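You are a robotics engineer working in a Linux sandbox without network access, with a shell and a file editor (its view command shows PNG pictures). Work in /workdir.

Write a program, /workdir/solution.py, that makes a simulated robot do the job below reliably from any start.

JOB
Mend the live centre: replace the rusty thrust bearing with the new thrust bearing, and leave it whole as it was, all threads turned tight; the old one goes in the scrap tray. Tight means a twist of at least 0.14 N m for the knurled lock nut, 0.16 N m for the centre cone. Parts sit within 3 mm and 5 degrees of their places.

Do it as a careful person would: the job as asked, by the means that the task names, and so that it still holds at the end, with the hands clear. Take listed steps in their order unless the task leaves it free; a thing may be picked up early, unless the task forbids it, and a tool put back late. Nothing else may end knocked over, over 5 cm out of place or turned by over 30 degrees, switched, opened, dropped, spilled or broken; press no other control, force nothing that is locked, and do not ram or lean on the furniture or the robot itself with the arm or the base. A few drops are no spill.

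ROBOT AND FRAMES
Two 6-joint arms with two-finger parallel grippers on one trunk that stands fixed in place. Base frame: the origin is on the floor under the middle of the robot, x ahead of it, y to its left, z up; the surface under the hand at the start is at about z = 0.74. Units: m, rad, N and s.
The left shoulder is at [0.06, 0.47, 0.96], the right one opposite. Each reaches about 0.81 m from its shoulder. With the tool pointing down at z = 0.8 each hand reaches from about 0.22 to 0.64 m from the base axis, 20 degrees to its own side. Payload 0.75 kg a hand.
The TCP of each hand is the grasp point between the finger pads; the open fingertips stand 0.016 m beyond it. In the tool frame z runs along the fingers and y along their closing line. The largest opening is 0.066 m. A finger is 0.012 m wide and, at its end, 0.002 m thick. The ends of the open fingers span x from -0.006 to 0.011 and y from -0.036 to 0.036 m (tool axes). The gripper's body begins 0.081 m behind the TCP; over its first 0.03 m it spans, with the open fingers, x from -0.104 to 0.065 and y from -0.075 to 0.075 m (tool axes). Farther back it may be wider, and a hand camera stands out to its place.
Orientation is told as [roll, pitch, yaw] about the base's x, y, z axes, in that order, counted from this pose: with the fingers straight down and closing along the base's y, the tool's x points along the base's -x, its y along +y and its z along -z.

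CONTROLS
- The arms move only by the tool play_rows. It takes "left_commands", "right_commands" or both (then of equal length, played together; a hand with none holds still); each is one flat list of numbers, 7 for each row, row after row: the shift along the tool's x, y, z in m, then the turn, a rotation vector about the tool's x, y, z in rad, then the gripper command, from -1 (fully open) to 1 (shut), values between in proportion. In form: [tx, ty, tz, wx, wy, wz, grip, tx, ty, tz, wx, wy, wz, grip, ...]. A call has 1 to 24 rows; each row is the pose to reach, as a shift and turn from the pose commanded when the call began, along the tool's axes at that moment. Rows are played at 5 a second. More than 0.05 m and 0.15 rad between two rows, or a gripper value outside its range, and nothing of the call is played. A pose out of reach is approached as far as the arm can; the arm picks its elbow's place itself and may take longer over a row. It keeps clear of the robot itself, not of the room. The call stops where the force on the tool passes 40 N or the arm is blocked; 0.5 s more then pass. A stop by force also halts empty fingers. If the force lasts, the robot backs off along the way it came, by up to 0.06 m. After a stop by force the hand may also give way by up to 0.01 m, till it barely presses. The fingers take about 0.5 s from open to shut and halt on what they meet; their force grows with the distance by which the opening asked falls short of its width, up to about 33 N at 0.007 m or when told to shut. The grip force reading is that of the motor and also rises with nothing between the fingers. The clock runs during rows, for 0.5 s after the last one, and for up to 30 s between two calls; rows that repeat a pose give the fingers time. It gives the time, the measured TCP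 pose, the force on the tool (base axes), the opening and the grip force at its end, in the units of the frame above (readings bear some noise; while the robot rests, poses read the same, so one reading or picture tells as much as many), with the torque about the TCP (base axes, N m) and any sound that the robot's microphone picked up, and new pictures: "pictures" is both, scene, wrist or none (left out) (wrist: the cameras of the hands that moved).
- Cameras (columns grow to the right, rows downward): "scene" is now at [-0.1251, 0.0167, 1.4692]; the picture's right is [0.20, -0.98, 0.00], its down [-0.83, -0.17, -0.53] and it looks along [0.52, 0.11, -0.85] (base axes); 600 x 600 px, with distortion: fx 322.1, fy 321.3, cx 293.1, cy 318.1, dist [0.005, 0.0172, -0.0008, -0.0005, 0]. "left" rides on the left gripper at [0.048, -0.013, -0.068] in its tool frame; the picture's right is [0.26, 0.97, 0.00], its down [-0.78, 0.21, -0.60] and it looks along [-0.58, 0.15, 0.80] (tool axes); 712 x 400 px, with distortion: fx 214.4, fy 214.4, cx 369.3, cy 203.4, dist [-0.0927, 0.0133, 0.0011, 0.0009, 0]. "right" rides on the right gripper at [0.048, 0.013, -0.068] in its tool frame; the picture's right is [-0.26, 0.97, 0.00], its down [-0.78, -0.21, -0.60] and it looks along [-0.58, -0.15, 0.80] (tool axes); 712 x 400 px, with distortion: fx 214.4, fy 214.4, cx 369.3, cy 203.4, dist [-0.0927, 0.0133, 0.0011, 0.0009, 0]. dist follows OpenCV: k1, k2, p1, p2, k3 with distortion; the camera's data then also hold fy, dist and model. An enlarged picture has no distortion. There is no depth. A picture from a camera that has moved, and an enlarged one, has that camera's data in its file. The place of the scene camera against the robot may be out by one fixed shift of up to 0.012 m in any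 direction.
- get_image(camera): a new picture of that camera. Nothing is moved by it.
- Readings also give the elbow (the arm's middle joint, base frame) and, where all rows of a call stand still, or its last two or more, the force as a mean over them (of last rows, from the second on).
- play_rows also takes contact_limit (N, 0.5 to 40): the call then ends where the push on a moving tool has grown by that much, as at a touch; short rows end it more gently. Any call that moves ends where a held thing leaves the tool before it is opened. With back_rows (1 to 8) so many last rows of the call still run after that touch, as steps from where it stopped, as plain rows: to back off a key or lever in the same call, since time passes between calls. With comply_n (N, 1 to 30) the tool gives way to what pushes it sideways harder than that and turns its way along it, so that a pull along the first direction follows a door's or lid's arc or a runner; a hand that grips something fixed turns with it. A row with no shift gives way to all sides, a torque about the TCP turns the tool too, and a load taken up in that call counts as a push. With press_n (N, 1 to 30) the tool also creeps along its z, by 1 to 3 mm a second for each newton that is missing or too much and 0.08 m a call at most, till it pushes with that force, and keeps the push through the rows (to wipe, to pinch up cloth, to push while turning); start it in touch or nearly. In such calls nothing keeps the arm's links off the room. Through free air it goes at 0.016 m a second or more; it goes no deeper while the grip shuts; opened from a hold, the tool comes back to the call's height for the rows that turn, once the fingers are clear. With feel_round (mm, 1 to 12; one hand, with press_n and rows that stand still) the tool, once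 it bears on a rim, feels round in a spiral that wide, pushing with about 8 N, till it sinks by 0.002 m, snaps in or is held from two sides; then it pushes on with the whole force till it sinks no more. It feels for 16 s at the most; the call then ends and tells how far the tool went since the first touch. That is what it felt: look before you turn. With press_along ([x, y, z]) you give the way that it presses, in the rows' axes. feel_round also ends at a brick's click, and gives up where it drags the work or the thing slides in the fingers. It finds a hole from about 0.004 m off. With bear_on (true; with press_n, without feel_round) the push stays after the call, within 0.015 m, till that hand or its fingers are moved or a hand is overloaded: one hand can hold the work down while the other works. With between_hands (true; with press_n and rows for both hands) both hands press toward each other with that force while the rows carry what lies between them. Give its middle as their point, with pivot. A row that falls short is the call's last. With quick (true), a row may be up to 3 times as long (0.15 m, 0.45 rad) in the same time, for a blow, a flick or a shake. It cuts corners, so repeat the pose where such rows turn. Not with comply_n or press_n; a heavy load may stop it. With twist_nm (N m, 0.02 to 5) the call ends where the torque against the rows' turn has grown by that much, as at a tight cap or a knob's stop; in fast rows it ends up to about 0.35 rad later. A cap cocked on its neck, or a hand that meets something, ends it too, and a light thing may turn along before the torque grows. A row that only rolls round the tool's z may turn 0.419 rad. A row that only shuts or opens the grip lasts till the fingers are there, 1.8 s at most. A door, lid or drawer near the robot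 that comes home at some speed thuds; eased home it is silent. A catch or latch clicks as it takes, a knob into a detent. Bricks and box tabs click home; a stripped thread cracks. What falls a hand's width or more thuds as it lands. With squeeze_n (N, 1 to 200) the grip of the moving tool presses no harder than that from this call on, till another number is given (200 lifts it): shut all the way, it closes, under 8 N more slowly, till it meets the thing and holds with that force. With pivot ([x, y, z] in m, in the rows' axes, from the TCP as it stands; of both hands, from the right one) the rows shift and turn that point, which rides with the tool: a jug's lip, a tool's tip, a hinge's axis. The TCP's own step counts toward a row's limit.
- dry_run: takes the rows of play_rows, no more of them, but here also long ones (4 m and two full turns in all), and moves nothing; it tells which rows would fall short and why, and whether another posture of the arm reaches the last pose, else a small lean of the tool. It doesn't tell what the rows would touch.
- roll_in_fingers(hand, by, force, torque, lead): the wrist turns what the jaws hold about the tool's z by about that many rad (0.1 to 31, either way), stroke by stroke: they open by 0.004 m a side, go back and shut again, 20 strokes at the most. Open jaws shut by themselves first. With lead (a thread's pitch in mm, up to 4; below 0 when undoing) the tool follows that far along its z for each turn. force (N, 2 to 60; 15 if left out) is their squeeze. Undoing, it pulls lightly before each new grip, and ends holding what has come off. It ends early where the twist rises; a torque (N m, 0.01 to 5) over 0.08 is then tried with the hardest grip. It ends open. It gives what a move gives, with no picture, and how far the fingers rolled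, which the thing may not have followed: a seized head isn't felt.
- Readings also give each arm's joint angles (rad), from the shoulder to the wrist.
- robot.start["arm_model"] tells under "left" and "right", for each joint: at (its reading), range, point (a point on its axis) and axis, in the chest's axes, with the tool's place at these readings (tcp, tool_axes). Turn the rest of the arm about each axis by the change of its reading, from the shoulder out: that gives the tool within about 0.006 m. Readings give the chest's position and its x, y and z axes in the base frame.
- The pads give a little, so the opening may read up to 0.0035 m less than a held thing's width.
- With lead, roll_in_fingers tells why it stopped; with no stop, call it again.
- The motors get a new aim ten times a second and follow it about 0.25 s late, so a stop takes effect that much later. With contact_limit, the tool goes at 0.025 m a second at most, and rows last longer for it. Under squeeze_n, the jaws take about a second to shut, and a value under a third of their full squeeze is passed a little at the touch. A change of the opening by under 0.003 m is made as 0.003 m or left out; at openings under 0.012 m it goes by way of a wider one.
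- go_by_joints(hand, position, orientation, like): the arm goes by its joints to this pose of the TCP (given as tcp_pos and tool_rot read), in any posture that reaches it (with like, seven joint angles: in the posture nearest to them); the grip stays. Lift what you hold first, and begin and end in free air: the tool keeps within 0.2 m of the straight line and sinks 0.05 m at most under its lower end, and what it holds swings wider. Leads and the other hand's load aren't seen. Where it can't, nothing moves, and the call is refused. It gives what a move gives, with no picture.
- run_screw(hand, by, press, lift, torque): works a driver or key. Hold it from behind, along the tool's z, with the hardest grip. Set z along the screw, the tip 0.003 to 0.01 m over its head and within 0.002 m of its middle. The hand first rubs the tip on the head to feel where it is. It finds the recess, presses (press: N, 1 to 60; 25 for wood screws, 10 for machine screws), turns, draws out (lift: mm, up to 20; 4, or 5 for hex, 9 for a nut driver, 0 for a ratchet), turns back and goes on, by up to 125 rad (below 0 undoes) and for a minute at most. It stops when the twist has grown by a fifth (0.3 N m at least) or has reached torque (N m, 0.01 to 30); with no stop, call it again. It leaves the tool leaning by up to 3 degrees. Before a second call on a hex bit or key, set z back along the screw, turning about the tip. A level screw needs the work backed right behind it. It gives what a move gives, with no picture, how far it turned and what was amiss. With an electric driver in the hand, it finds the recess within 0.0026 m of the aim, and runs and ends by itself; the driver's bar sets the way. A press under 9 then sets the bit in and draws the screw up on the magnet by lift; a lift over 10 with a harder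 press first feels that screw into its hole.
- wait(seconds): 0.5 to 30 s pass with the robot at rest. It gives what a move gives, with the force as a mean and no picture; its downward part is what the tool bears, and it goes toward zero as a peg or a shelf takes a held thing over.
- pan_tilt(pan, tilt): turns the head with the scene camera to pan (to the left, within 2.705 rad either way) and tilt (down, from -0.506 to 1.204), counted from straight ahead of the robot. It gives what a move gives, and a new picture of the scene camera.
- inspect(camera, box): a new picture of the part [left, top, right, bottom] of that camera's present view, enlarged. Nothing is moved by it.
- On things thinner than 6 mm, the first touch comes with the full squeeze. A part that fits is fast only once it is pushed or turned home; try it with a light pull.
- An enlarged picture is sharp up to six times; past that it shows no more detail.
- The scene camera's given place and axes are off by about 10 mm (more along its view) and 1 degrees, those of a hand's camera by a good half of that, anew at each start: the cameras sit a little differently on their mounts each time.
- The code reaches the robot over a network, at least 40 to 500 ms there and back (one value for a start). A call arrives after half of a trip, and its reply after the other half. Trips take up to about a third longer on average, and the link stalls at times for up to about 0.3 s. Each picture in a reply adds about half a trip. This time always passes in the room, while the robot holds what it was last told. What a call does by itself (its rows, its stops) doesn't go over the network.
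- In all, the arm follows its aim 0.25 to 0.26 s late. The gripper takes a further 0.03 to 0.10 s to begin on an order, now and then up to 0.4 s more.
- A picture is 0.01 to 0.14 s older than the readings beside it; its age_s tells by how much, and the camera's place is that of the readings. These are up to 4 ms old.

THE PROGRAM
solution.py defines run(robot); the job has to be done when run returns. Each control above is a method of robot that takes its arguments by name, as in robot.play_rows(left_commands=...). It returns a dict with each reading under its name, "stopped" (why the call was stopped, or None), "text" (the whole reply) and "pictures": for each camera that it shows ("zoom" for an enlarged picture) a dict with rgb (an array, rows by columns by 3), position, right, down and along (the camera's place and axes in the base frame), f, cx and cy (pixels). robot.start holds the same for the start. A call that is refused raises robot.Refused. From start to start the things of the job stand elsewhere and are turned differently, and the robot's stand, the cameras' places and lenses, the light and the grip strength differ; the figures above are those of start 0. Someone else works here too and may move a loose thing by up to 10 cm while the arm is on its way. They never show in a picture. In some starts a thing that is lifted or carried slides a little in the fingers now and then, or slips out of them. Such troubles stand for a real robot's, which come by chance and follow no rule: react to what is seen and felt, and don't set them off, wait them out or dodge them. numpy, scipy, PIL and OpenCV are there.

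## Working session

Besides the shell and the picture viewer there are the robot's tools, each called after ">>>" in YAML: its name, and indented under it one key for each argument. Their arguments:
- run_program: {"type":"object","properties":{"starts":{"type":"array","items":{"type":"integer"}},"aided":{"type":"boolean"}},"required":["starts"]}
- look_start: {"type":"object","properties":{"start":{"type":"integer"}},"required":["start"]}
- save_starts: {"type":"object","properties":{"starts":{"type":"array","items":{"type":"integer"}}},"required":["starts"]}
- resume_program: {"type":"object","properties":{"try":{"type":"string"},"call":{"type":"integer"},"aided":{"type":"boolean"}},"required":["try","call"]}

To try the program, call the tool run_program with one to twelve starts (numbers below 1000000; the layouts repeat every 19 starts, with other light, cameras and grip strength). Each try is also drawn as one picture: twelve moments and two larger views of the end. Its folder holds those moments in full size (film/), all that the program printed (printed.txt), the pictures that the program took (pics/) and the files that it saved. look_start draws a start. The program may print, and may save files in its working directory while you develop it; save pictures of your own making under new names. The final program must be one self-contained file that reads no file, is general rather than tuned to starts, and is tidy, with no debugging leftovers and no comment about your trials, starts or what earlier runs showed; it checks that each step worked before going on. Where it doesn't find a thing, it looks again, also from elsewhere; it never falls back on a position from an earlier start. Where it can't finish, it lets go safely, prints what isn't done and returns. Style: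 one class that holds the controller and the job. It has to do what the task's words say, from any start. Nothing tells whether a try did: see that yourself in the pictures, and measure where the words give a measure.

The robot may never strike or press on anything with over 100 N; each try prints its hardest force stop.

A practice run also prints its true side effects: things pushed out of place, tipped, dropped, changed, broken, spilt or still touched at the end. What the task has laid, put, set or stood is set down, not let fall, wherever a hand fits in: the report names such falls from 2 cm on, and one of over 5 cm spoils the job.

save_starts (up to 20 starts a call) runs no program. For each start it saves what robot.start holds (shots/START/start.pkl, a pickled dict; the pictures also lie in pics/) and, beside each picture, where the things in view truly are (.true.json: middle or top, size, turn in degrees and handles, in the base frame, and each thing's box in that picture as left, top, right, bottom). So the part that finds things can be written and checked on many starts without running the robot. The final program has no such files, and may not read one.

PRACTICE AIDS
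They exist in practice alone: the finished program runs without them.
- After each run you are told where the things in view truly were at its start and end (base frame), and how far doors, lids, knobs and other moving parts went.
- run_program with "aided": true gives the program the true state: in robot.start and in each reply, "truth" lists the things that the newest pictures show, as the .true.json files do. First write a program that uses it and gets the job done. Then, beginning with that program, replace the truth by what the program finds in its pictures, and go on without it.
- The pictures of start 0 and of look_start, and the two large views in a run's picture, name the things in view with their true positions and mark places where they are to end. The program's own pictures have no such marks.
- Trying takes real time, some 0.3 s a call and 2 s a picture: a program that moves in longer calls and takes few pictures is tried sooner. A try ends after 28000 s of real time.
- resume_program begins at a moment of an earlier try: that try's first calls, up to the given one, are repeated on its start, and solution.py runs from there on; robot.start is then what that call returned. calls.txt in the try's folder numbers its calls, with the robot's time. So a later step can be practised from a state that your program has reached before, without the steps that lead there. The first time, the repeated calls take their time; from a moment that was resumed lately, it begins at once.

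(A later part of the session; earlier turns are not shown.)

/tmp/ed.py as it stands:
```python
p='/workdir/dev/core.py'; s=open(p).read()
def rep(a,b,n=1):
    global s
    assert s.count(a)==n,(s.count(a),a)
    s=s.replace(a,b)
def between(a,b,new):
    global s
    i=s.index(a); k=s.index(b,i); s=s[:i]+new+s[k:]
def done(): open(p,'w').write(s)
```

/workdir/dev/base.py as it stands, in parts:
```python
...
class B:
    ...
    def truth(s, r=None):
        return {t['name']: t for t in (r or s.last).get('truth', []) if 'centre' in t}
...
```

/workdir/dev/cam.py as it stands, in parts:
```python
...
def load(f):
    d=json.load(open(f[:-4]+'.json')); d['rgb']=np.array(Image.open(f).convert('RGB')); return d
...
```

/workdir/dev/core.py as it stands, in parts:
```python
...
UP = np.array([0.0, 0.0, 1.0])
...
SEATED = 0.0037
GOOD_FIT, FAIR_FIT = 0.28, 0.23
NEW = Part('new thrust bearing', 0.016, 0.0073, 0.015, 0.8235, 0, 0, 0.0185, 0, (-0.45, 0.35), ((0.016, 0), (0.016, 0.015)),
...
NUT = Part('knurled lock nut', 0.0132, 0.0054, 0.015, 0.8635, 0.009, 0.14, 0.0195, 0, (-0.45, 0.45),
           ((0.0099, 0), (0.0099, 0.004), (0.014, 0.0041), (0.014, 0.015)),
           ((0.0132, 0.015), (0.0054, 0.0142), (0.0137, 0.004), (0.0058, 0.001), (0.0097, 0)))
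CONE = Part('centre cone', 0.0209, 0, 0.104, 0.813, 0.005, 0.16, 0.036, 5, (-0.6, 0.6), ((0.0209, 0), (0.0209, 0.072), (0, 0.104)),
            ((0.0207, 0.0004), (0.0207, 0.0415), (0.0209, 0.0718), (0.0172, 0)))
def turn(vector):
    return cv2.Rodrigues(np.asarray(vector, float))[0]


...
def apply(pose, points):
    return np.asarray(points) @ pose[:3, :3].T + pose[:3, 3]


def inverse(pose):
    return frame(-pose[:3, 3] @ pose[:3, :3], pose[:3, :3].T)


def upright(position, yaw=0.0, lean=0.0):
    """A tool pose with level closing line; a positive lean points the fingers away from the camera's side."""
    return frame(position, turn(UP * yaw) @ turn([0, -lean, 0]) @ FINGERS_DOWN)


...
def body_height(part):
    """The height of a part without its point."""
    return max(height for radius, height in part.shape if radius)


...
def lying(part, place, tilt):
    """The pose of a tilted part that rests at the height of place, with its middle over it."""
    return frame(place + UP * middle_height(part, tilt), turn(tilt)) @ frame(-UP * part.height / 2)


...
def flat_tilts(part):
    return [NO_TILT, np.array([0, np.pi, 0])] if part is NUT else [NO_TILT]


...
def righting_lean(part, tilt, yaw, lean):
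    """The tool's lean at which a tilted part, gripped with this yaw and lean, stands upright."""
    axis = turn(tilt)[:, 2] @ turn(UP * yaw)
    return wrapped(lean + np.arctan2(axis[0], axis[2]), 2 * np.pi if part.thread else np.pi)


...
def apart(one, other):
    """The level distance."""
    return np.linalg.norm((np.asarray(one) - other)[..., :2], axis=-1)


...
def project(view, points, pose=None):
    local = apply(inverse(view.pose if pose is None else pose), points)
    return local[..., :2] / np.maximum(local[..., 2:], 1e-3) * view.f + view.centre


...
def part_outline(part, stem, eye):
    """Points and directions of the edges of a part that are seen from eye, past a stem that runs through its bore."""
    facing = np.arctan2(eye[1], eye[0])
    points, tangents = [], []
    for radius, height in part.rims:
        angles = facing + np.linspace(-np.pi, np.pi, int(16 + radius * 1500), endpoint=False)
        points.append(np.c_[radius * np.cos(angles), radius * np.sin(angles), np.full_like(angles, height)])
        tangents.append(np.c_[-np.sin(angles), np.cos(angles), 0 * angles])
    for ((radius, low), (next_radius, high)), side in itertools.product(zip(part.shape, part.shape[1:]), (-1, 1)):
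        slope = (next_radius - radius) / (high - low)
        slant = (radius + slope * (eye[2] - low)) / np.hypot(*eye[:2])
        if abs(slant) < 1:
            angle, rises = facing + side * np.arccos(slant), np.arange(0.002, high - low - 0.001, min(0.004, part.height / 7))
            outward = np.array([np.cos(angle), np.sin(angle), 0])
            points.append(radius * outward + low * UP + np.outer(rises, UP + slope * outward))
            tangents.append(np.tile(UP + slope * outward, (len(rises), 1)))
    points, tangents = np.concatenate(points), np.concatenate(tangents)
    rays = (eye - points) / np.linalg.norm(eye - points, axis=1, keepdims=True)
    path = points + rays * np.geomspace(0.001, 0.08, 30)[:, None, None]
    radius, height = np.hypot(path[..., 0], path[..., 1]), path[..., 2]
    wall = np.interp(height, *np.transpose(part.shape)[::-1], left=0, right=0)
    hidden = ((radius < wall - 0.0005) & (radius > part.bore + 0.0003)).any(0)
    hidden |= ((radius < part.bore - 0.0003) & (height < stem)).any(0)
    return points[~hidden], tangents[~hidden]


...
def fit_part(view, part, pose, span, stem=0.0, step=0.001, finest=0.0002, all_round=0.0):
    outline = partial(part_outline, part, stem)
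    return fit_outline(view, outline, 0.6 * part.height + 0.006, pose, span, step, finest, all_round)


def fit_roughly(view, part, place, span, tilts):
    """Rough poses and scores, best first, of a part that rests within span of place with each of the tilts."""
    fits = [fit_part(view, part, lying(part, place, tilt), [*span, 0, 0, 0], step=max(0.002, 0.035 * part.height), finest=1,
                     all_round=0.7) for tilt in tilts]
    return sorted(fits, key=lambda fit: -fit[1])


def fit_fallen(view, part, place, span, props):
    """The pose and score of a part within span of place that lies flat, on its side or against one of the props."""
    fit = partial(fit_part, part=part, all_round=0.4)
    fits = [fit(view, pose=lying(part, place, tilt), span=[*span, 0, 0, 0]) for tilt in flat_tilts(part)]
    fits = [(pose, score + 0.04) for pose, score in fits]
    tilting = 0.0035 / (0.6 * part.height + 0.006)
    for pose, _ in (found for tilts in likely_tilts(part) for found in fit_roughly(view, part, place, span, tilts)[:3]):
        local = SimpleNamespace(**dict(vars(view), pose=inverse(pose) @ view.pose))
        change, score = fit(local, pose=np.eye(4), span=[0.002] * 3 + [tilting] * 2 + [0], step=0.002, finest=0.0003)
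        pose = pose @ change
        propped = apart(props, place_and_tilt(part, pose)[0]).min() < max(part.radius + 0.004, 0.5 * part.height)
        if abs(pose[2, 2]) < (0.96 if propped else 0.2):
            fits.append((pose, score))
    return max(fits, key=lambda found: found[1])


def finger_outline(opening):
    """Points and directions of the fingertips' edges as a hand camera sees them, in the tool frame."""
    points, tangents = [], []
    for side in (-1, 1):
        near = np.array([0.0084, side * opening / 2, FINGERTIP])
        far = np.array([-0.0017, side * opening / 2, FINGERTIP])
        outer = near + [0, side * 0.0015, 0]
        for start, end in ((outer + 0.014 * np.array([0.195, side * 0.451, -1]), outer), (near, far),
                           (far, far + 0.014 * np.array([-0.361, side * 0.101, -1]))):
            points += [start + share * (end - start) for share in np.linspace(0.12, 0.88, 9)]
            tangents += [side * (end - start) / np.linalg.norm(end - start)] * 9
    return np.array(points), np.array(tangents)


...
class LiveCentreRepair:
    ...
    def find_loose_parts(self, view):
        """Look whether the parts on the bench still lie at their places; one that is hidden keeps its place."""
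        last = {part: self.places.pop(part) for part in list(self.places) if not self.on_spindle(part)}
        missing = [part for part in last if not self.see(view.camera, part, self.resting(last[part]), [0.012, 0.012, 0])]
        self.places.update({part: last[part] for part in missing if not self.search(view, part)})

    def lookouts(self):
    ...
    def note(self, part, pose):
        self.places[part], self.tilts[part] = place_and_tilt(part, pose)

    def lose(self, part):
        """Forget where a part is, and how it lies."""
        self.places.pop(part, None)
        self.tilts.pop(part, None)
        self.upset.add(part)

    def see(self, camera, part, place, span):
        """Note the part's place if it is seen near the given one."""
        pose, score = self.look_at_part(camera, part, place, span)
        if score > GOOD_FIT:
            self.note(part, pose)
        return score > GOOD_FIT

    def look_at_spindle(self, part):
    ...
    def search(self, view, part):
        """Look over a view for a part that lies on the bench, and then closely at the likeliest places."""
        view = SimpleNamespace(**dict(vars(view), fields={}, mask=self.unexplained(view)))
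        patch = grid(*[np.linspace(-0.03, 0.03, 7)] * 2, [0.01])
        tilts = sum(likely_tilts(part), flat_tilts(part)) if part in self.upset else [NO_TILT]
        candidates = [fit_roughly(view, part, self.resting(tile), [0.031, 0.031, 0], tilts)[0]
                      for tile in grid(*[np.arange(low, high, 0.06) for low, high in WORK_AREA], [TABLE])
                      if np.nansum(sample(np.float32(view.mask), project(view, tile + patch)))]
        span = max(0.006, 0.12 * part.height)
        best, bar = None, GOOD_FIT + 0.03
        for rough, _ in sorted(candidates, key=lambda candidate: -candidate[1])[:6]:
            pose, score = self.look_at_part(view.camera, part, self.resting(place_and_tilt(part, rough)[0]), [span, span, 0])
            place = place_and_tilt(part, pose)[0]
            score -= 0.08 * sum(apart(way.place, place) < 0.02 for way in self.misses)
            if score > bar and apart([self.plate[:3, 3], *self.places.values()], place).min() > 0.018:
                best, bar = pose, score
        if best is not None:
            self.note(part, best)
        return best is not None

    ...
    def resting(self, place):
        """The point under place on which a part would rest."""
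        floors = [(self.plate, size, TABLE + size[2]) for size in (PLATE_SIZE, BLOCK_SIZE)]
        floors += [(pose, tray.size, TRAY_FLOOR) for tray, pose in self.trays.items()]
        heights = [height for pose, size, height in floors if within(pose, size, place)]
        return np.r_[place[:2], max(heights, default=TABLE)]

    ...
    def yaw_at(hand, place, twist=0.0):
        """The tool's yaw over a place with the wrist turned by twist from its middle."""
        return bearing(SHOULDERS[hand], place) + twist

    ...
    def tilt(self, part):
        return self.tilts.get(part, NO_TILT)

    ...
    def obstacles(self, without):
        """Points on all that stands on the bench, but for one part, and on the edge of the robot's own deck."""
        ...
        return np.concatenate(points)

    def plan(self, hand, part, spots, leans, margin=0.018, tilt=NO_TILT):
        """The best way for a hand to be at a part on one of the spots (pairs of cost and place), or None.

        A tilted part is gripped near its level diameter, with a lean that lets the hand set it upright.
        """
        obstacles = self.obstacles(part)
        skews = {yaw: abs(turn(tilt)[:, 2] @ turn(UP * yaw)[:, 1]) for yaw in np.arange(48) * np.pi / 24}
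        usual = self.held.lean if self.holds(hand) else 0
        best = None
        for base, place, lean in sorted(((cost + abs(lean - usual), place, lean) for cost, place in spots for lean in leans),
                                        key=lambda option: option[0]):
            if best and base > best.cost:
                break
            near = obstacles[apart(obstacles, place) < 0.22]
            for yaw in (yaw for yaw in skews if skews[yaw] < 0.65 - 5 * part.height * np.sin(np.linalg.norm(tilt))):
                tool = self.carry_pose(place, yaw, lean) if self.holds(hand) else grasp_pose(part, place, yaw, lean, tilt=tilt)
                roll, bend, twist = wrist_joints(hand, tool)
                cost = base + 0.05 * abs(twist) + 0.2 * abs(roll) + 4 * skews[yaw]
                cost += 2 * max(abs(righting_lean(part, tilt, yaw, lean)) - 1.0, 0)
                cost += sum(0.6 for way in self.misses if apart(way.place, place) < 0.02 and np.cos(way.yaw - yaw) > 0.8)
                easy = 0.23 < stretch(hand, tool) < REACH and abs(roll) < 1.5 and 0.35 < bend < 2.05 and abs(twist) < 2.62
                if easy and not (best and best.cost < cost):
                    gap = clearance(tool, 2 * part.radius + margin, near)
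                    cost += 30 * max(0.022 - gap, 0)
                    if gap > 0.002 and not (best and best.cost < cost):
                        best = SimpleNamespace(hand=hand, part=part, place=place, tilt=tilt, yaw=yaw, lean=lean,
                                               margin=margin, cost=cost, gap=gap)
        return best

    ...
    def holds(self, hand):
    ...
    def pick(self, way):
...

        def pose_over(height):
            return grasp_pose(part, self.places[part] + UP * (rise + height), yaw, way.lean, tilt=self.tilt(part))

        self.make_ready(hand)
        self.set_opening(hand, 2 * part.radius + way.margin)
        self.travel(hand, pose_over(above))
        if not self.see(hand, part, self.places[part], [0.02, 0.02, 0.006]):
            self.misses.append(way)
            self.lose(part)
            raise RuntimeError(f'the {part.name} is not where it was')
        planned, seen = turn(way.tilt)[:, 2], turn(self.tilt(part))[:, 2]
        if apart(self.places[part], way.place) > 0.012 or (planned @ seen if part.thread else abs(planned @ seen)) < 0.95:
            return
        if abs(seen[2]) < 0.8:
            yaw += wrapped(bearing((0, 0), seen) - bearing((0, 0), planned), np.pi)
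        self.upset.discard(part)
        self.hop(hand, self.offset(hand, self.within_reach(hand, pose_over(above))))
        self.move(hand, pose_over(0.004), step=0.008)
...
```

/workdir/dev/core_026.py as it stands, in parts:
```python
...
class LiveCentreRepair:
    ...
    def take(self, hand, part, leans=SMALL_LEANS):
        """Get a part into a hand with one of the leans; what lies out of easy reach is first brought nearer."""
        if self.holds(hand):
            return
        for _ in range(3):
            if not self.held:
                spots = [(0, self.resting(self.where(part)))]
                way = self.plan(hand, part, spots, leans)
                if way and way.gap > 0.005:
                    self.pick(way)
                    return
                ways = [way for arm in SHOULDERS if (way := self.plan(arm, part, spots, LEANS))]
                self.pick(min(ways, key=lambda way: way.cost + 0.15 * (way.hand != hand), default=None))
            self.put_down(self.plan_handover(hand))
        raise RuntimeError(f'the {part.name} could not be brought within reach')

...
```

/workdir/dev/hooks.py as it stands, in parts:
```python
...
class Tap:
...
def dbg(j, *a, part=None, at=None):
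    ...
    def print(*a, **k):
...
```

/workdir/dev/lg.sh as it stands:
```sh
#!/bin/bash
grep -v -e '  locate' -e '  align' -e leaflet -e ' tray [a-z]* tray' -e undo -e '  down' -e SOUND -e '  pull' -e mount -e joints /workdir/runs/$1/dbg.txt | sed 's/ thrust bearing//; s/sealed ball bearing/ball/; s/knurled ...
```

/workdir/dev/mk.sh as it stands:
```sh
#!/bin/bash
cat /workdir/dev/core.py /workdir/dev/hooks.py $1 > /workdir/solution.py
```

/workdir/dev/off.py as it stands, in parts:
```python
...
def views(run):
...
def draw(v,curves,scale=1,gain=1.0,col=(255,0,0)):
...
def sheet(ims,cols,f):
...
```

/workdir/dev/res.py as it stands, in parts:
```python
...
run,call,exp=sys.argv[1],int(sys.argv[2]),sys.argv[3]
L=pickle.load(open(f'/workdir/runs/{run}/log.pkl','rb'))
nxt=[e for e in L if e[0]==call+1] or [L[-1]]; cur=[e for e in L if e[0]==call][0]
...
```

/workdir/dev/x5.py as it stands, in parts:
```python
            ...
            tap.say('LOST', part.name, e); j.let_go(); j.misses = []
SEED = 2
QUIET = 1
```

```bash
cd /workdir; f(){ dev/lg.sh $1 | awk -v a=$2 -v b=$3 '$1>=a && $1<=b' | grep -v -E "see scene (new|nut|ball|spacer|rusty)|STEP" | sed 's/warm [^ ]* //; s/margin 0.018//; s/TRUE z [^ ]* /T /' | cut -c1-135; }; f 032_start1 90 300 | awk '!(/see scene/ && /score 0.[012]/)' | head -60
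```

```text
90 DROP cone [0.326, 0.329, 0.766] 112
106 see left cone [0.3563 0.0266 0.7438] score 0.24 tilt 93 T tilt 112 err [ 29. -308.5 -0.4]
107 see left cone [0.3402 0.0839 0.7406] score 0.23 tilt 94 T tilt 112 err [ 12.9 -251.2 -3. ]
108 see left cone [0.3182 0.4078 0.7439] score 0.14 tilt 102 T tilt 112 err [-9.2 72.7 2.4]
109 see left cone [0.3588 0.0741 0.7425] score 0.22 tilt 104 T tilt 112 err [ 31.4 -261. 1.6]
110 see left cone [0.3284 0.3349 0.7396] score 0.32 tilt 110 T tilt 112 err [ 1. -0.2 -0. ]
111 see left cone [0.3291 0.3353 0.7363] score 0.29 tilt 113 T tilt 112 err [ 1.7 0.2 -2.7]
111 pick left cone [0.3284 0.3349 0.74 ] [ 0.3072 -1.8903 0. ] yaw 0.13 lean 0.1 gap 0.006 cost 2.40  
116 see left cone [0.3279 0.333 0.7407] score 0.37 tilt 111 T tilt 112 err [ 0.5 -2.1 1.3]
119 see left cone [0.3275 0.3326 0.7409] score 0.32 tilt 111 T tilt 112 err [ 0.1 -2.5 1.6]
119 pick [ 0.2 0.1 -2.8] [ 0.1 -0.3 -0.2] 
121 see left cone [0.3272 0.3323 0.7412] score 0.33 tilt 111 T tilt 112 err [-0.1 -2.7 1.8]
121 pick [-1.1 1.3 -1. ] [0.3 0.2 0.3] 
123 grasp cone 0.0403 T tilt 112
125 hold cone [-46.5 1.6 -10.9] 0.23 [-47.6 1.6 -11.2] 0.27 tip -3.2 T tilt 113 err [ 0.2 -0.6 1.2]
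125 put left cone [0.28 0.18 0.74] yaw 5.37 lean -0.3 gap 0.036 cost 1.54 
134 see left cone [0.2621 0.1593 0.7375] score 0.27 tilt 0 T tilt 90 err [-11.3 -24.7 28.5]
140 see scene cone [0.2753 0.1845 0.7369] score 0.32 tilt 87 T tilt 90 err [ 1.9 0.4 -0.6]
144 pick left cone [0.2753 0.1845 0.74 ] [-1.1639 -0.979 0. ] yaw 5.37 lean 0.2 gap 0.026 cost 1.02  
149 see left cone [0.2703 0.1797 0.7429] score 0.20 tilt 89 T tilt 90 err [-3.1 -4.4 4.1]
149 PRINT Trouble: the cone is not where it was.
157 see scene cone [0.2755 0.1845 0.7369] score 0.31 tilt 87 T tilt 90 err [ 2.1 0.5 -0.9]
167 see left cone [0.358 0.0294 0.747 ] score 0.21 tilt 93 T tilt 90 err [ 84.6 -154.7 7.9]
168 see left cone [0.3571 0.0752 0.7449] score 0.22 tilt 104 T tilt 90 err [ 83.7 -108.9 8.9]
169 see left cone [0.355 0.0765 0.7449] score 0.22 tilt 117 T tilt 90 err [ 81.6 -107.6 11.5]
170 see left cone [0.4683 0.2684 0.7422] score 0.16 tilt 110 T tilt 90 err [194.9 84.3 7.8]
171 see left cone [0.4813 0.2685 0.7389] score 0.16 tilt 87 T tilt 90 err [208. 84.4 1.2]
172 see left cone [0.3399 0.0872 0.7457] score 0.22 tilt 95 T tilt 90 err [ 66.6 -96.9 7.3]
177 see left cone [0.3046 0.1612 0.74 ] score 0.24 tilt 0 T tilt 90 err [ 31.3 -22.9 31. ]
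178 see left cone [0.3934 0.0522 0.74 ] score 0.27 tilt 75 T tilt 90 err [ 120. -131.9 13.1]
179 see left cone [0.4488 0.3229 0.741 ] score 0.21 tilt 118 T tilt 90 err [175.4 138.9 7.8]
180 see left cone [0.3179 0.0701 0.7391] score 0.22 tilt 106 T tilt 90 err [ 44.5 -114. 3.6]
181 see left cone [ 0.2183 -0.1107 0.7392] score 0.20 tilt 90 T tilt 90 err [ -55.1 -294.8 -0.7]
182 see left cone [0.4502 0.3227 0.7413] score 0.18 tilt 113 T tilt 90 err [176.9 138.6 7.5]
188 see left cone [0.3934 0.0592 0.7471] score 0.28 tilt 83 T tilt 90 err [ 120. -124.9 13. ]
189 see left cone [0.3914 0.0878 0.7418] score 0.26 tilt 103 T tilt 90 err [118. -96.3 5.6]
190 see left cone [ 0.29 -0.0993 0.7414] score 0.10 tilt 90 T tilt 90 err [ 16.6 -283.4 1.3]
191 see left cone [0.4346 0.1942 0.78 ] score 0.28 tilt 0 T tilt 90 err [161.2 10.1 71. ]
192 see left cone [ 0.3928 -0.0278 0.7385] score 0.22 tilt 71 T tilt 90 err [ 119.4 -211.9 14.1]
193 see left cone [0.2867 0.1405 0.7398] score 0.15 tilt 75 T tilt 90 err [ 13.3 -43.6 12.4]
199 see left cone [0.3957 0.0819 0.744 ] score 0.25 tilt 0 T tilt 90 err [ 122.3 -102.2 35. ]
200 see left cone [0.4244 0.1418 0.7531] score 0.26 tilt 99 T tilt 90 err [151. -42.3 15.8]
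201 see left cone [0.2714 0.1866 0.7342] score 0.35 tilt 89 T tilt 90 err [-2. 2.5 -4.6]
202 see left cone [0.2189 0.0726 0.7375] score 0.26 tilt 89 T tilt 90 err [ -54.5 -111.4 -1.6]
203 see left cone [0.2214 0.0728 0.7414] score 0.28 tilt 89 T tilt 90 err [ -52. -111.2 2.3]
204 see left cone [0.4434 0.2984 0.743 ] score 0.14 tilt 81 T tilt 90 err [170. 114.3 10.9]
228 see right cone [0.2711 0.189 0.7363] score 0.29 tilt 92 T tilt 90 err [-2.2 4.9 -3.3]
229 see right cone [0.3217 0.1246 0.7432] score 0.26 tilt 111 T tilt 90 err [ 48.3 -59.5 9. ]
230 see right cone [0.5258 0.3702 0.7385] score 0.34 tilt 119 T tilt 90 err [252.4 186.1 5.5]
231 see right cone [0.2932 0.1464 0.744 ] score 0.27 tilt 83 T tilt 90 err [ 19.9 -37.7 10.4]
232 see right cone [0.3523 0.1313 0.7358] score 0.21 tilt 72 T tilt 90 err [ 78.9 -52.8 10.9]
233 see right cone [0.3515 0.0501 0.7504] score 0.26 tilt 79 T tilt 90 err [ 78.2 -134. 19.7]
233 pick left cone [0.5258 0.3702 0.743 ] [-1.7554 1.1041 0. ] yaw 4.19 lean 0.5 gap 0.003 cost 2.56 margin 0.010 
240 see left cone [0.5017 0.3799 0.7411] score 0.19 tilt 77 T tilt 90 err [228.3 195.8 12.1]
240 PRINT Trouble: the cone is not where it was.
250 see scene cone [0.2752 0.1844 0.7371] score 0.31 tilt 87 T tilt 90 err [ 1.9 0.3 -0.4]
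259 see left cone [0.3566 0.0286 0.7457] score 0.24 tilt 93 T tilt 90 err [ 83.2 -155.5 6.5]
260 see left cone [0.3588 0.0734 0.7413] score 0.23 tilt 103 T tilt 90 err [ 85.5 -110.7 5.3]
261 see left cone [0.3412 0.0863 0.7441] score 0.25 tilt 93 T tilt 90 err [ 67.8 -97.8 5. ]
262 see left cone [0.2739 0.1843 0.7404] score 0.40 tilt 87 T tilt 90 err [0.5 0.2 2.8]
```

```bash
cd /workdir; f(){ dev/lg.sh $1 | awk -v a=$2 -v b=$3 '$1>=a && $1<=b' | grep -v -E "STEP" | sed 's/warm [^ ]* //; s/margin 0.018//; s/TRUE z [^ ]* /T /' | cut -c1-135; }; f 032_start2 460 493 | grep rusty; grep -h SOUND runs/032_start2/dbg.txt | tail -3; echo; f 032_start5 280 376 | grep nut | awk '!(/see / && /score 0.[012]/)'; grep leaflet runs/032_start5/dbg.txt | head -4
```

```text
460 see scene rusty [ 0.2354 -0.0936 0.74 ] score 0.67 tilt 0 T tilt 180 err [ 1.2 -0.5 0.5]
461 see scene rusty [ 0.2354 -0.0936 0.74 ] score 0.67 tilt 0 T tilt 180 err [ 1.2 -0.4 0.5]
462 see scene rusty [ 0.2354 -0.0936 0.74 ] score 0.68 tilt 0 T tilt 180 err [ 1.2 -0.5 0.5]
463 see scene rusty [ 0.2354 -0.0936 0.74 ] score 0.68 tilt 0 T tilt 180 err [ 1.2 -0.5 0.5]
464 see scene rusty [0.3751 0.297 0.7424] score 0.38 tilt 37 T tilt 180 err [140.9 390.2 11.1]
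465 see scene rusty [0.4539 0.4261 0.7399] score 0.21 tilt 103 T tilt 180 err [219.7 519.2 10.2]
465 pick left rusty [ 0.2354 -0.0936 0.74 ] [0. 0. 0.] yaw 3.14 lean -0.1 gap 0.016 cost 0.38  
473 see left rusty [ 0.2361 -0.0932 0.7397] score 0.72 tilt 0 T tilt 180 err [ 1.9 -0.1 0.2]
476 see left rusty [ 0.2364 -0.0935 0.7397] score 0.64 tilt 0 T tilt 180 err [ 2.2 -0.3 0.2]
478 see left rusty [ 0.2361 -0.0932 0.7395] score 0.65 tilt 0 T tilt 180 err [ 1.9 -0.1 -0. ]
480 see left rusty [ 0.2361 -0.0934 0.7396] score 0.65 tilt 0 T tilt 180 err [ 1.9 -0.2 0.1]
482 grasp rusty 0.031 T tilt 180
484 hold rusty [ 2.7 0. 17.4] 0.64 [ 2.6 0. 17.4] 0.64 tip -0.5 T tilt 179 err [ 2.2 -0.3 0.1]
484 put left rusty [0.32 0.02 0.74] yaw 5.24 lean -0.1 gap 0.030 cost 1.20 
493 see left rusty [0.3209 0.021 0.7409] score 0.63 tilt 0 T tilt 180 err [0.7 0.2 1.4]
493 BACK rusty [0.328, 0.019, 0.747] 180
324 SOUND heard: thud
385 SOUND heard: thud
447 SOUND heard: thud

280 DROP nut [0.214, 0.599, 0.747] 180
318 see left nut [0.2066 0.6052 0.74 ] score 0.44 tilt 180 T tilt 180 err [-2.4 5.9 0.5]
319 see left nut [0.3634 0.2426 0.751 ] score 0.30 tilt 93 T tilt 180 err [ 154.3 -356.7 18.3]
323 pick left nut [0.2066 0.6052 0.74 ] [0. 3.1416 0. ] yaw 0.26 lean -0.6 gap 0.020 cost 3.79  
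330 see left nut [0.2072 0.6022 0.7421] score 0.54 tilt 0 T tilt 180 err [-1.8 2.9 2.6]
330 pick left nut [0.2072 0.6022 0.74 ] [0. 0. 0.] yaw 0.00 lean -0.2 gap 0.008 cost 0.68  
336 see left nut [0.2066 0.6019 0.7402] score 0.40 tilt 180 T tilt 180 err [-2.4 2.6 0.7]
336 pick left nut [0.2066 0.6019 0.74 ] [0. 3.1416 0. ] yaw 0.26 lean -0.6 gap 0.020 cost 3.79  
342 see left nut [0.2072 0.6021 0.7424] score 0.53 tilt 0 T tilt 180 err [-1.8 2.8 2.9]
342 pick left nut [0.2072 0.6021 0.74 ] [0. 0. 0.] yaw 0.00 lean -0.2 gap 0.008 cost 0.68  
348 see left nut [0.2064 0.6019 0.7371] score 0.37 tilt 0 T tilt 180 err [-2.7 2.6 -2.4]
364 grasp nut 0.0254 T tilt 180
366 hold nut [ 2.7 0.1 22.9] 0.34 [ 2.2 0.1 22.7] 0.35 tip -2.9 T tilt 180 err [-2.4 2.1 -3.9]
366 put left nut [0.2815 0.3475 0.744 ] yaw 5.11 lean -0.2 gap 0.014 cost 0.62 
376 see left nut [0.2814 0.3512 0.7424] score 0.43 tilt 0 T tilt 180 err [-0.6 -1. -1.1]
376 BACK nut [0.287, 0.352, 0.751] 180
29 leaflet [0.4953 0.2526] -0.13 0.58 
92 leaflet [0.539  0.2643] -0.26 0.58 
119 leaflet [0.539  0.2643] -0.26 0.57 
147 leaflet [0.539  0.2643] -0.26 0.58 
```

```bash
cd /workdir/dev; cat >> off.py <<'E'
def true_centre(run,j,v,part,_c={}):
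    if run not in _c: _c[run]=[t for t in pickle.load(open(f'/workdir/runs/{run}/log.pkl','rb'))[0][3]['truth'] if t['name']=='centre cone'][0]['centre']
    T=v.truth[part.name.replace('new ','')]; return np.array(T['centre'])+(j.plate[:3,3]-_c[run])*[1,1,0],T['tilt']
def crop(v,part,pose,c,size=300,pad=.015,gain=1.2):
    pts=[apply(pose,part_outline(part,0,apply(inverse(pose),v.pose[:3,3]))[0])] if pose is not None else []; im=draw(v,pts,gain=gain,scale=2)
    q=(project(v,c[None])[0]*2); r=int(v.f*2*(part.height*.6+pad)/np.linalg.norm(c-v.pose[:3,3]))
    return cv2.resize(cv2.getRectSubPix(im,(2*r,2*r),tuple(map(float,np.clip(q,0,np.array(im.shape[1::-1])-1)))),(size,size),interpolation=cv2.INTER_AREA)
E
cat > t2.py <<'E'
from off import *
ims=[]
for run,ns,part in (('032_start1',(134,140,149,116),CONE),('032_start5',(318,330,336,348),NUT)):
  V=views(run)
  for n in ns:
    j,v=V[n](); c,t=true_centre(run,j,v,part)
    pose,score=fit_fallen(v,part,j.resting(c),[.01,.01,0 if v.camera=='scene' else .006],j.obstacles(part))
    if part is NUT: pose,score=fit_part(v,part,lying(part,j.resting(c),flat_tilts(NUT)[1]),[.01,.01,.006,0,0,0],all_round=.4)
    print(n,round(score,2),np.degrees(np.arccos(pose[2,2])).round(),t,((apply(pose,UP*part.height/2)-c)*1e3).round(1))
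    ims.append(crop(v,part,pose,c,340,gain=1.2 if part is CONE else 1.7))
sheet(ims,4,'/tmp/a.png')
E
python3 t2.py
```

```text
134 0.24 88.0 90 [ 0.8 -4.   2.8]
140 0.32 88.0 90 [ 2.8  0.6 -2.2]
149 0.24 86.0 90 [-0.7 -2.6  5.8]
116 0.33 112.0 112 [ 0.9 -2.3  1. ]
318 0.4 180.0 180 [-2.9  6.6 -0.3]
330 0.49 180.0 180 [-2.3  3.2  1.9]
336 0.36 180.0 180 [-2.4  2.8  0.4]
348 0.32 180.0 180 [-2.5  2.5 -0.3]
```

View /tmp/a.png

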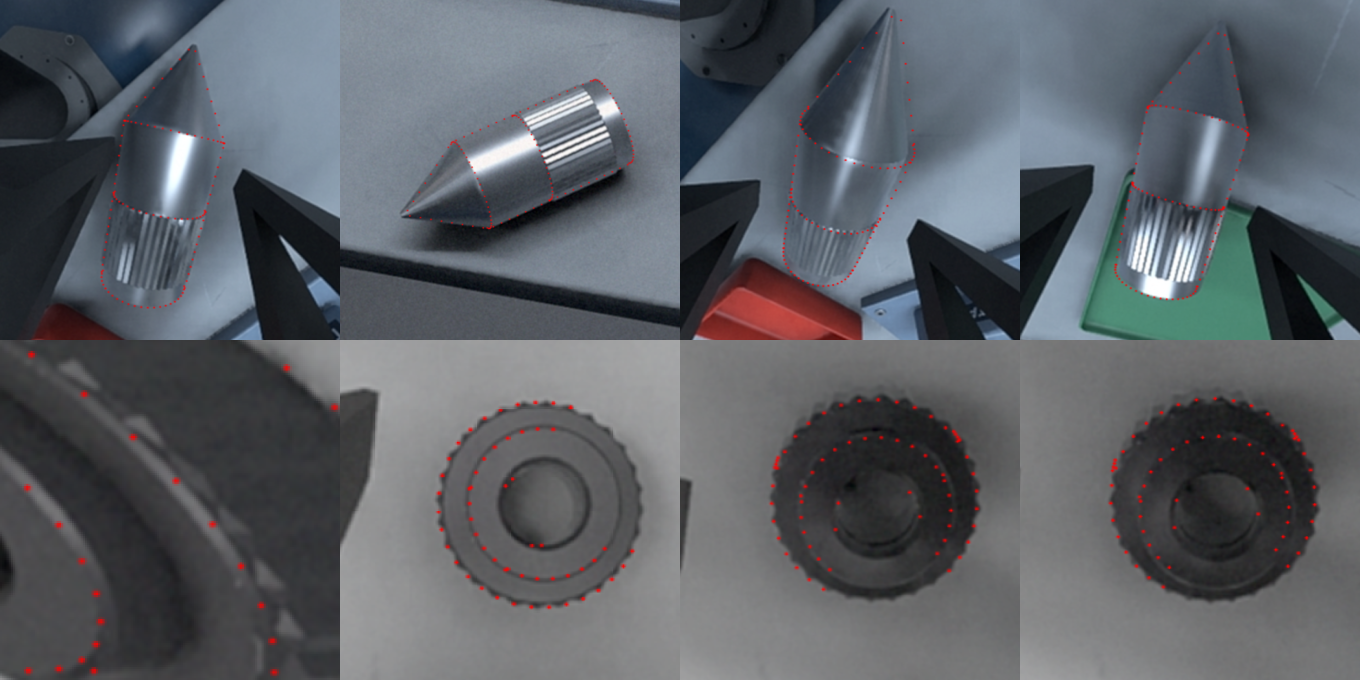

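```bash
cd /workdir/dev; cat > /tmp/e3.py <<'E'
exec(open('/tmp/ed.py').read())
rep("(radius < part.bore - 0.0003) & (height < stem)","(radius < part.bore - 0.0003) & (height > 0) & (height < stem)")
done()
E
python3 /tmp/e3.py; cat > t6.py <<'E'
from off import *
import glob,re
from multiprocessing import Pool
orig=core.part_outline
def with_knurl(part,stem,eye,n=9,hs=(0.016,0.026,0.036)):
    p,t=orig(part,stem,eye)
    if part is CONE and abs(eye[2])<1.5*np.hypot(*eye[:2]):
        a=np.arctan2(eye[1],eye[0])+np.linspace(-.8,.8,n); k=np.concatenate([np.c_[.0207*np.cos(a),.0207*np.sin(a),a*0+h] for h in hs])
        p,t=np.r_[p,k],np.r_[t,np.tile(UP,(len(k),1))]
    return p,t
def one(run):
    cv2.setNumThreads(1); V=views(run); out=[]
    ls=[(int(m.group(1)),np.array(m.group(3).split(),float),float(m.group(4)),np.array(m.group(5).split(),float)) for l in open(f'../runs/{run}/dbg.txt') if (m:=re.match(r'(\d+) see (\w+) centre cone \[(.*?)\] score (\S+).*TRUE z \S+ tilt (?:\d\d+) err \[(.*)\]',l))]
    true=[x for x in ls if np.hypot(*x[3][:2])<30][:9]; false=sorted([x for x in ls if np.hypot(*x[3][:2])>60],key=lambda x:-x[2])[:5]
    for kind,xs in (('T',true),('F',false)):
      for n,pl,sc,err in xs:
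        j,v=V[n](); c,t=true_centre(run,j,v,CONE); r=[]
        for f in (orig,with_knurl):
            core.part_outline=f
            pose,score=fit_fallen(v,CONE,j.resting(c+.003 if kind=='T' else pl),[.012,.012,0 if v.camera=='scene' else .004],j.obstacles(CONE))
            r+=[score,1e3*apart(apply(pose,UP*.052),c)]
        out.append((kind,v.camera[0],*r))
    return out
if __name__=='__main__':
    R=sum(Pool(2).map(one,[f'032_start{s}' for s in (0,1,2,5,9,13)]),[])
    for kind in 'TF':
      for cams in ('s','lr'):
        r=np.array([x[2:] for x in R if x[0]==kind and x[1] in cams])
        if len(r): print(kind,cams,len(r),'orig',np.percentile(r[:,0],[0,10,50,90,100]).round(2),(r[:,1]>10).sum(),'knurl',np.percentile(r[:,2],[0,10,50,90,100]).round(2),(r[:,3]>10).sum())
E
python3 t6.py; cat > t7.py <<'E'
from off import *
import re
BOSS=NUT._replace(rims=((0.0097,0),),shape=((0.0099,0),(0.0099,0.001)))
for run in [f'032_start{s}' for s in (0,2,5,9,13)]:
    V=views(run); o={0:[],180:[]}
    for l in open(f'../runs/{run}/dbg.txt'):
        m=re.match(r'(\d+) see (\w+) knurled lock nut \[(.*?)\] score (\S+).*TRUE z 0.7[34]\S+ tilt (0|180) err \[(.*)\]',l)
        if m and np.hypot(*np.array(m.group(6).split(),float)[:2])<9 and sum(x[0]==m.group(2)[0] for x in o[int(m.group(5))])<(5 if m.group(2)!='scene' else 1):
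            j,v=V[int(m.group(1))](); pl=j.resting(np.array(m.group(3).split(),float)); sp=[.004,.004,0 if v.camera=='scene' else .006,0,0,0]
            (a,sa),(b,sb)=[fit_part(v,NUT,lying(NUT,pl,t),sp,all_round=.4) for t in flat_tilts(NUT)]
            o[int(m.group(5))].append((v.camera[0],round(sb-sa,2),round(fit_part(v,BOSS,b,np.zeros(6))[1],2)))
    print(run,o)
E
python3 t7.py
```

```text
T s 16 orig [0.28 0.3  0.39 0.4  0.4 ] 0 knurl [0.29 0.31 0.36 0.39 0.4 ] 0
T lr 35 orig [0.18 0.19 0.34 0.37 0.39] 2 knurl [0.18 0.23 0.35 0.37 0.39] 0
F s 12 orig [0.14 0.15 0.2  0.26 0.27] 12 knurl [0.12 0.13 0.18 0.26 0.28] 12
F lr 15 orig [0.21 0.23 0.32 0.35 0.38] 15 knurl [0.17 0.2  0.29 0.35 0.38] 15
032_start0 {0: [('l', -0.13, -0.01), ('s', -0.22, 0.02), ('l', -0.1, 0.02), ('l', -0.11, 0.01), ('l', -0.14, 0.08), ('l', -0.29, 0.05)], 180: [('s', 0.08, 0.45), ('l', 0.03, 0.6), ('l', 0.03, 0.25), ('l', -0.0, 0.39), ('l', 0.04, 0.26), ('l', 0.0, 0.45)]}
032_start2 {0: [('s', -0.02, 0.29), ('l', -0.19, 0.22), ('l', -0.28, 0.21), ('l', -0.34, 0.3), ('l', -0.35, 0.18), ('l', -0.33, 0.16)], 180: []}
032_start5 {0: [], 180: [('s', -0.0, 0.1), ('l', -0.01, 0.14), ('l', 0.05, 0.41), ('l', -0.05, 0.59), ('l', -0.02, 0.31), ('l', -0.05, 0.56)]}
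032_start9 {0: [('s', -0.22, 0.23), ('l', -0.13, -0.05), ('l', -0.21, 0.02), ('l', -0.19, -0.02), ('l', -0.22, -0.04), ('l', -0.15, 0.0)], 180: []}
032_start13 {0: [('s', -0.26, 0.21), ('l', -0.2, 0.05), ('l', -0.2, 0.09), ('l', -0.19, 0.16), ('l', -0.13, 0.02)], 180: []}
```

```bash
cd /workdir; f(){ dev/lg.sh $1 | awk -v a=$2 -v b=$3 '$1>=a && $1<=b' | grep -E "pick (left|right)|put |hold cone|PRINT" | sed 's/warm [^ ]* //; s/margin 0.018//; s/TRUE z [^ ]* /T /; s/ cone//' | cut -c1-125; }; f 032_start1 262 383 | head -14; echo; f 032_start0 91 289; echo; f 032_start13 97 483 | head -24
```

```text
264 pick left [0.2739 0.1843 0.74 ] [-1.2043 -0.9302 0. ] yaw 5.37 lean 0.2 gap 0.025 cost 1.46  
280 hold [-47.8 0. 8.6] 0.29 [-47. 0. 9.] 0.4 tip 1.0 T tilt 90 err [ 1.4 -5.3 1.9]
280 put left [0.28 0.28 0.74] yaw 5.63 lean 0.1 gap 0.031 cost 1.55 
289 pick left [0.2789 0.2808 0.74 ] [-0.9629 -1.2413 0. ] yaw 5.63 lean 0.1 gap 0.029 cost 1.07  
304 hold [-49.6 -0.2 5.6] 0.3 [-49.8 -0.2 5.2] 0.37 tip -0.7 T tilt 90 err [ 0. -4.1 1.4]
304 put left [0.28 0.28 0.74] yaw 5.63 lean 0.0 gap 0.034 cost 1.51 
312 pick left [0.2828 0.2837 0.74 ] [-0.9424 -1.225 0. ] yaw 5.63 lean 0.1 gap 0.029 cost 1.00  
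327 hold [-47.6 0. 6.7] 0.32 [-47.9 0. 6.7] 0.32 tip -0.3 T tilt 90 err [-0. -3.5 1.5]
327 put left [0.28 0.28 0.74] yaw 5.63 lean 0.1 gap 0.031 cost 1.61 
335 pick left [0.274 0.2758 0.74 ] [-0.943 -1.2458 0. ] yaw 5.63 lean 0.1 gap 0.025 cost 1.06  
352 hold [-48.8 -0.1 6.3] 0.36 [-48.9 -0.1 6.1] 0.37 tip -0.3 T tilt 90 err [ 0.4 -4.5 1.3]
352 put left [0.28 0.28 0.74] yaw 5.63 lean 0.0 gap 0.033 cost 1.51 
360 pick left [0.2813 0.2839 0.74 ] [-0.9481 -1.2195 0. ] yaw 5.63 lean 0.1 gap 0.031 cost 1.02  
375 hold [-48.6 -0.4 6.5] 0.31 [-48.8 -0.4 6.4] 0.31 tip -0.3 T tilt 90 err [-1. -4. 2.3]

183 pick left [0.6029 0.3187 0.74 ] [-1.5288 -0.4352 0. ] yaw 1.96 lean -0.2 gap 0.002 cost 2.18  
202 hold [52.7 -0.9 15. ] 0.24 [53.3 -0.9 12.9] 0.27 tip 2.0 T tilt 91 err [ 1.5 -1.9 -0.2]
202 put left [0.3 0.04 0.74] yaw 5.24 lean -0.2 gap 0.034 cost 1.53 
231 pick left [0.2968 0.0412 0.74 ] [1.3955 0.7672 0. ] yaw 5.24 lean -0.4 gap 0.026 cost 0.87  
251 hold [50.4 -0.1 27.3] 0.36 [50.5 -0.1 27.1] 0.37 tip 0.5 T tilt 92 err [-1.1 2.1 1.7]
251 put left [0.28 0. 0.74] yaw 3.40 lean 1.1 gap 0.012 cost 0.87 
264 pick left [0.2845 0.0016 0.74 ] [0. 0. 0.] yaw 5.11 lean 0.0 gap 0.039 cost 0.00  
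280 hold [ 3. 0.2 37.1] 0.38 [ 3.1 0.2 37.2] 0.38 tip 0.2 T tilt 1 err [-0.5 0.8 -0.1]
280 put left [0.4663 0.4118 0.744 ] yaw 5.50 lean 0.0 gap 0.018 cost -0.71 

107 pick left [0.3466 0.4397 0.747 ] [-0.2208 -1.5334 0. ] yaw 6.15 lean 0.1 gap 0.002 cost 1.65 margin 0.010 
127 hold [-47.3 -0.5 11.1] 0.27 [-47.6 -0.5 10.8] 0.29 tip -0.4 T tilt 90 err [-3.9 -0.2 1.2]
127 put left [ 0.28 -0.02 0.74] yaw 4.71 lean 0.1 gap 0.025 cost 1.80 
136 pick left [ 0.2802 -0.02 0.74 ] [-1.5812 -0.0104 0. ] yaw 4.71 lean 0.3 gap 0.018 cost 1.08  
142 PRINT Trouble: the is not where it was.
244 PRINT Trouble: there is no way to reach the.
298 pick left [0.4703 0.2645 0.74 ] [0.2439 1.6563 0. ] yaw 6.15 lean 0.2 gap 0.015 cost 2.25  
304 PRINT Trouble: the is not where it was.
337 pick left [ 0.2806 -0.0196 0.74 ] [-1.5493 0.0063 0. ] yaw 1.57 lean -0.3 gap 0.016 cost 1.17  
358 hold [52.2 0.1 16.6] 0.31 [52.1 0.1 16.7] 0.31 tip -0.2 T tilt 89 err [ 4.5 -2.2 0.6]
358 put left [0.44 0.1 0.74] yaw 4.84 lean -0.2 gap 0.016 cost 1.91 
369 pick left [0.4373 0.1099 0.74 ] [1.5061 0.239 0. ] yaw 4.84 lean -0.4 gap 0.012 cost 1.14  
386 hold [51. -0.4 26.3] 0.26 [51.3 -0.4 25.8] 0.27 tip 0.6 T tilt 91 err [1.6 3.9 1.6]
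386 put left [0.44 0.1 0.74] yaw 0.92 lean 1.2 gap 0.007 cost 1.26 
408 pick left [0.4392 0.0998 0.74 ] [0. 0. 0.] yaw 5.37 lean 0.0 gap 0.022 cost 0.01  
414 PRINT Trouble: the is not where it was.
458 pick left [0.4403 0.0987 0.74 ] [0. 0. 0.] yaw 3.40 lean 0.0 gap 0.024 cost 0.11  
472 hold [ 4. 0.1 35.4] 0.33 [ 4.1 0.1 35.6] 0.34 tip 0.1 T tilt 1 err [ 1.2 2.9 -0.1]
472 put left [0.3701 0.421 0.744 ] yaw 5.63 lean 0.0 gap 0.016 cost -0.58 
```

```bash
cd /workdir/dev; cat > /tmp/e3.py <<'E'
exec(open('/tmp/ed.py').read())
between("def fit_fallen(","def finger_outline(",'''def can_rest(part, pose, props):
    """Whether a part can rest like this among the points of props: none is inside it, and one bears it if it slopes."""
    local = apply(inverse(pose), props)
    radius, height = np.hypot(local[:, 0], local[:, 1]), local[:, 2]
    depth = np.minimum(np.minimum(part.radius - radius, height), body_height(part) - height)
    return depth.max() < 0.007 and (not 0.2 < abs(pose[2, 2]) < 0.999 or abs(pose[2, 2]) < 0.96 and depth.max() > -0.006)


def fit_fallen(view, part, place, span, props):
    """The pose and score of a part within span of place that lies flat, on its side or against one of the props.

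    Flat poses are favoured, and more so the nut on its head, whose boss shows only faintly.
    """
    fit = partial(fit_part, part=part, all_round=0.4)
    fits = [fit(view, pose=lying(part, place, tilt), span=[*span, 0, 0, 0]) for tilt in flat_tilts(part)]
    fits = [(pose, score + favour) for (pose, score), favour in zip(fits, (0.04, 0.11))]
    tilting = 0.0035 / (0.6 * part.height + 0.006)
    for pose, _ in (found for tilts in likely_tilts(part) for found in fit_roughly(view, part, place, span, tilts)[:3]):
        local = SimpleNamespace(**dict(vars(view), pose=inverse(pose) @ view.pose))
        change, score = fit(local, pose=np.eye(4), span=[0.002] * 3 + [tilting] * 2 + [0], step=0.002, finest=0.0003)
        if abs((pose @ change)[2, 2]) < 0.96:
            fits.append((pose @ change, score))
    return max(((pose, score * can_rest(part, pose, props)) for pose, score in fits), key=lambda found: found[1])


''')
rep("(not 0.2 < abs(pose[2, 2]) < 0.999 or abs(pose[2, 2]) < 0.96 and depth.max() > -0.006)","(depth.max() > -0.006 or not 0.2 < abs(pose[2, 2]) < 0.96)")
rep("GOOD_FIT, FAIR_FIT = 0.28, 0.23","SURE_FIT, GOOD_FIT, FAIR_FIT, FAINT_FIT = 0.34, 0.28, 0.23, 0.17")
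rep('''        if score > GOOD_FIT:
            self.note(part, pose)
        return score > GOOD_FIT
''','''        seen = score > (FAINT_FIT if part is CONE and self.tilt(part).any() else GOOD_FIT)
        if seen:
            self.note(part, pose)
        return seen
''')
rep("        best, bar = None, GOOD_FIT + 0.03\n","        best, bar = None, GOOD_FIT if view.camera == 'scene' else SURE_FIT\n")
rep('''        missing = [part for part in last if not self.see(view.camera, part, self.resting(last[part]), [0.012, 0.012, 0])]
''','''        missing = [part for part in last
                   if part in self.upset or not self.see(view.camera, part, self.resting(last[part]), [0.012, 0.012, 0])]
''')
rep('''            self.misses.append(way)
            self.upset.add(part)
''','''            self.misses.append(way)
            self.lose(part)
''')
rep('''                cost += 2 * max(abs(righting_lean(part, tilt, yaw, lean)) - 1.0, 0)
''','''                if self.holds(hand):
                    cost += 1 + (tool @ self.held.pose)[:3, 2] @ turn(UP * self.yaw_at(hand, place))[:, 0] * (abs(lean - usual) > 1)
                else:
                    cost += 2 * max(abs(righting_lean(part, tilt, yaw, lean)) - 1.0, 0)
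''')
rep("cost += 1 + (tool @ self.held.pose)[:3, 2] @ turn(UP * self.yaw_at(hand, place))[:, 0] * (abs(lean - usual) > 1)","cost += (abs(lean - usual) > 1) * (1 + (tool @ self.held.pose)[:3, 2] @ turn(UP * self.yaw_at(hand, place))[:, 0])")
rep('''        A tilted part is gripped near its level diameter, with a lean that lets the hand set it upright.
''','''        A tilted part is gripped near its level diameter, with a lean that lets the hand set it upright. One that can only
        be laid on its side is laid with its top toward the shoulder, where the next grip can lean the most.
''')
done()
E
python3 /tmp/e3.py; sed -i 's/for f in (orig,with_knurl):/for f in (orig,):/; s/,.knurl.,np.percentile(r\[:,2\],\[0,10,50,90,100\]).round(2),(r\[:,3\]>10).sum()//' t6.py; python3 t6.py; sed -i 's/SEED = 2/SEED = 3/' x5.py; ./mk.sh /workdir/dev/x5.py
```

```text
T s 16 orig [0.24 0.3  0.39 0.4  0.4 ] 0
T lr 35 orig [0.18 0.19 0.34 0.37 0.39] 2
F s 12 orig [0.13 0.14 0.16 0.26 0.27] 12
F lr 15 orig [0.   0.   0.26 0.33 0.35] 15
```

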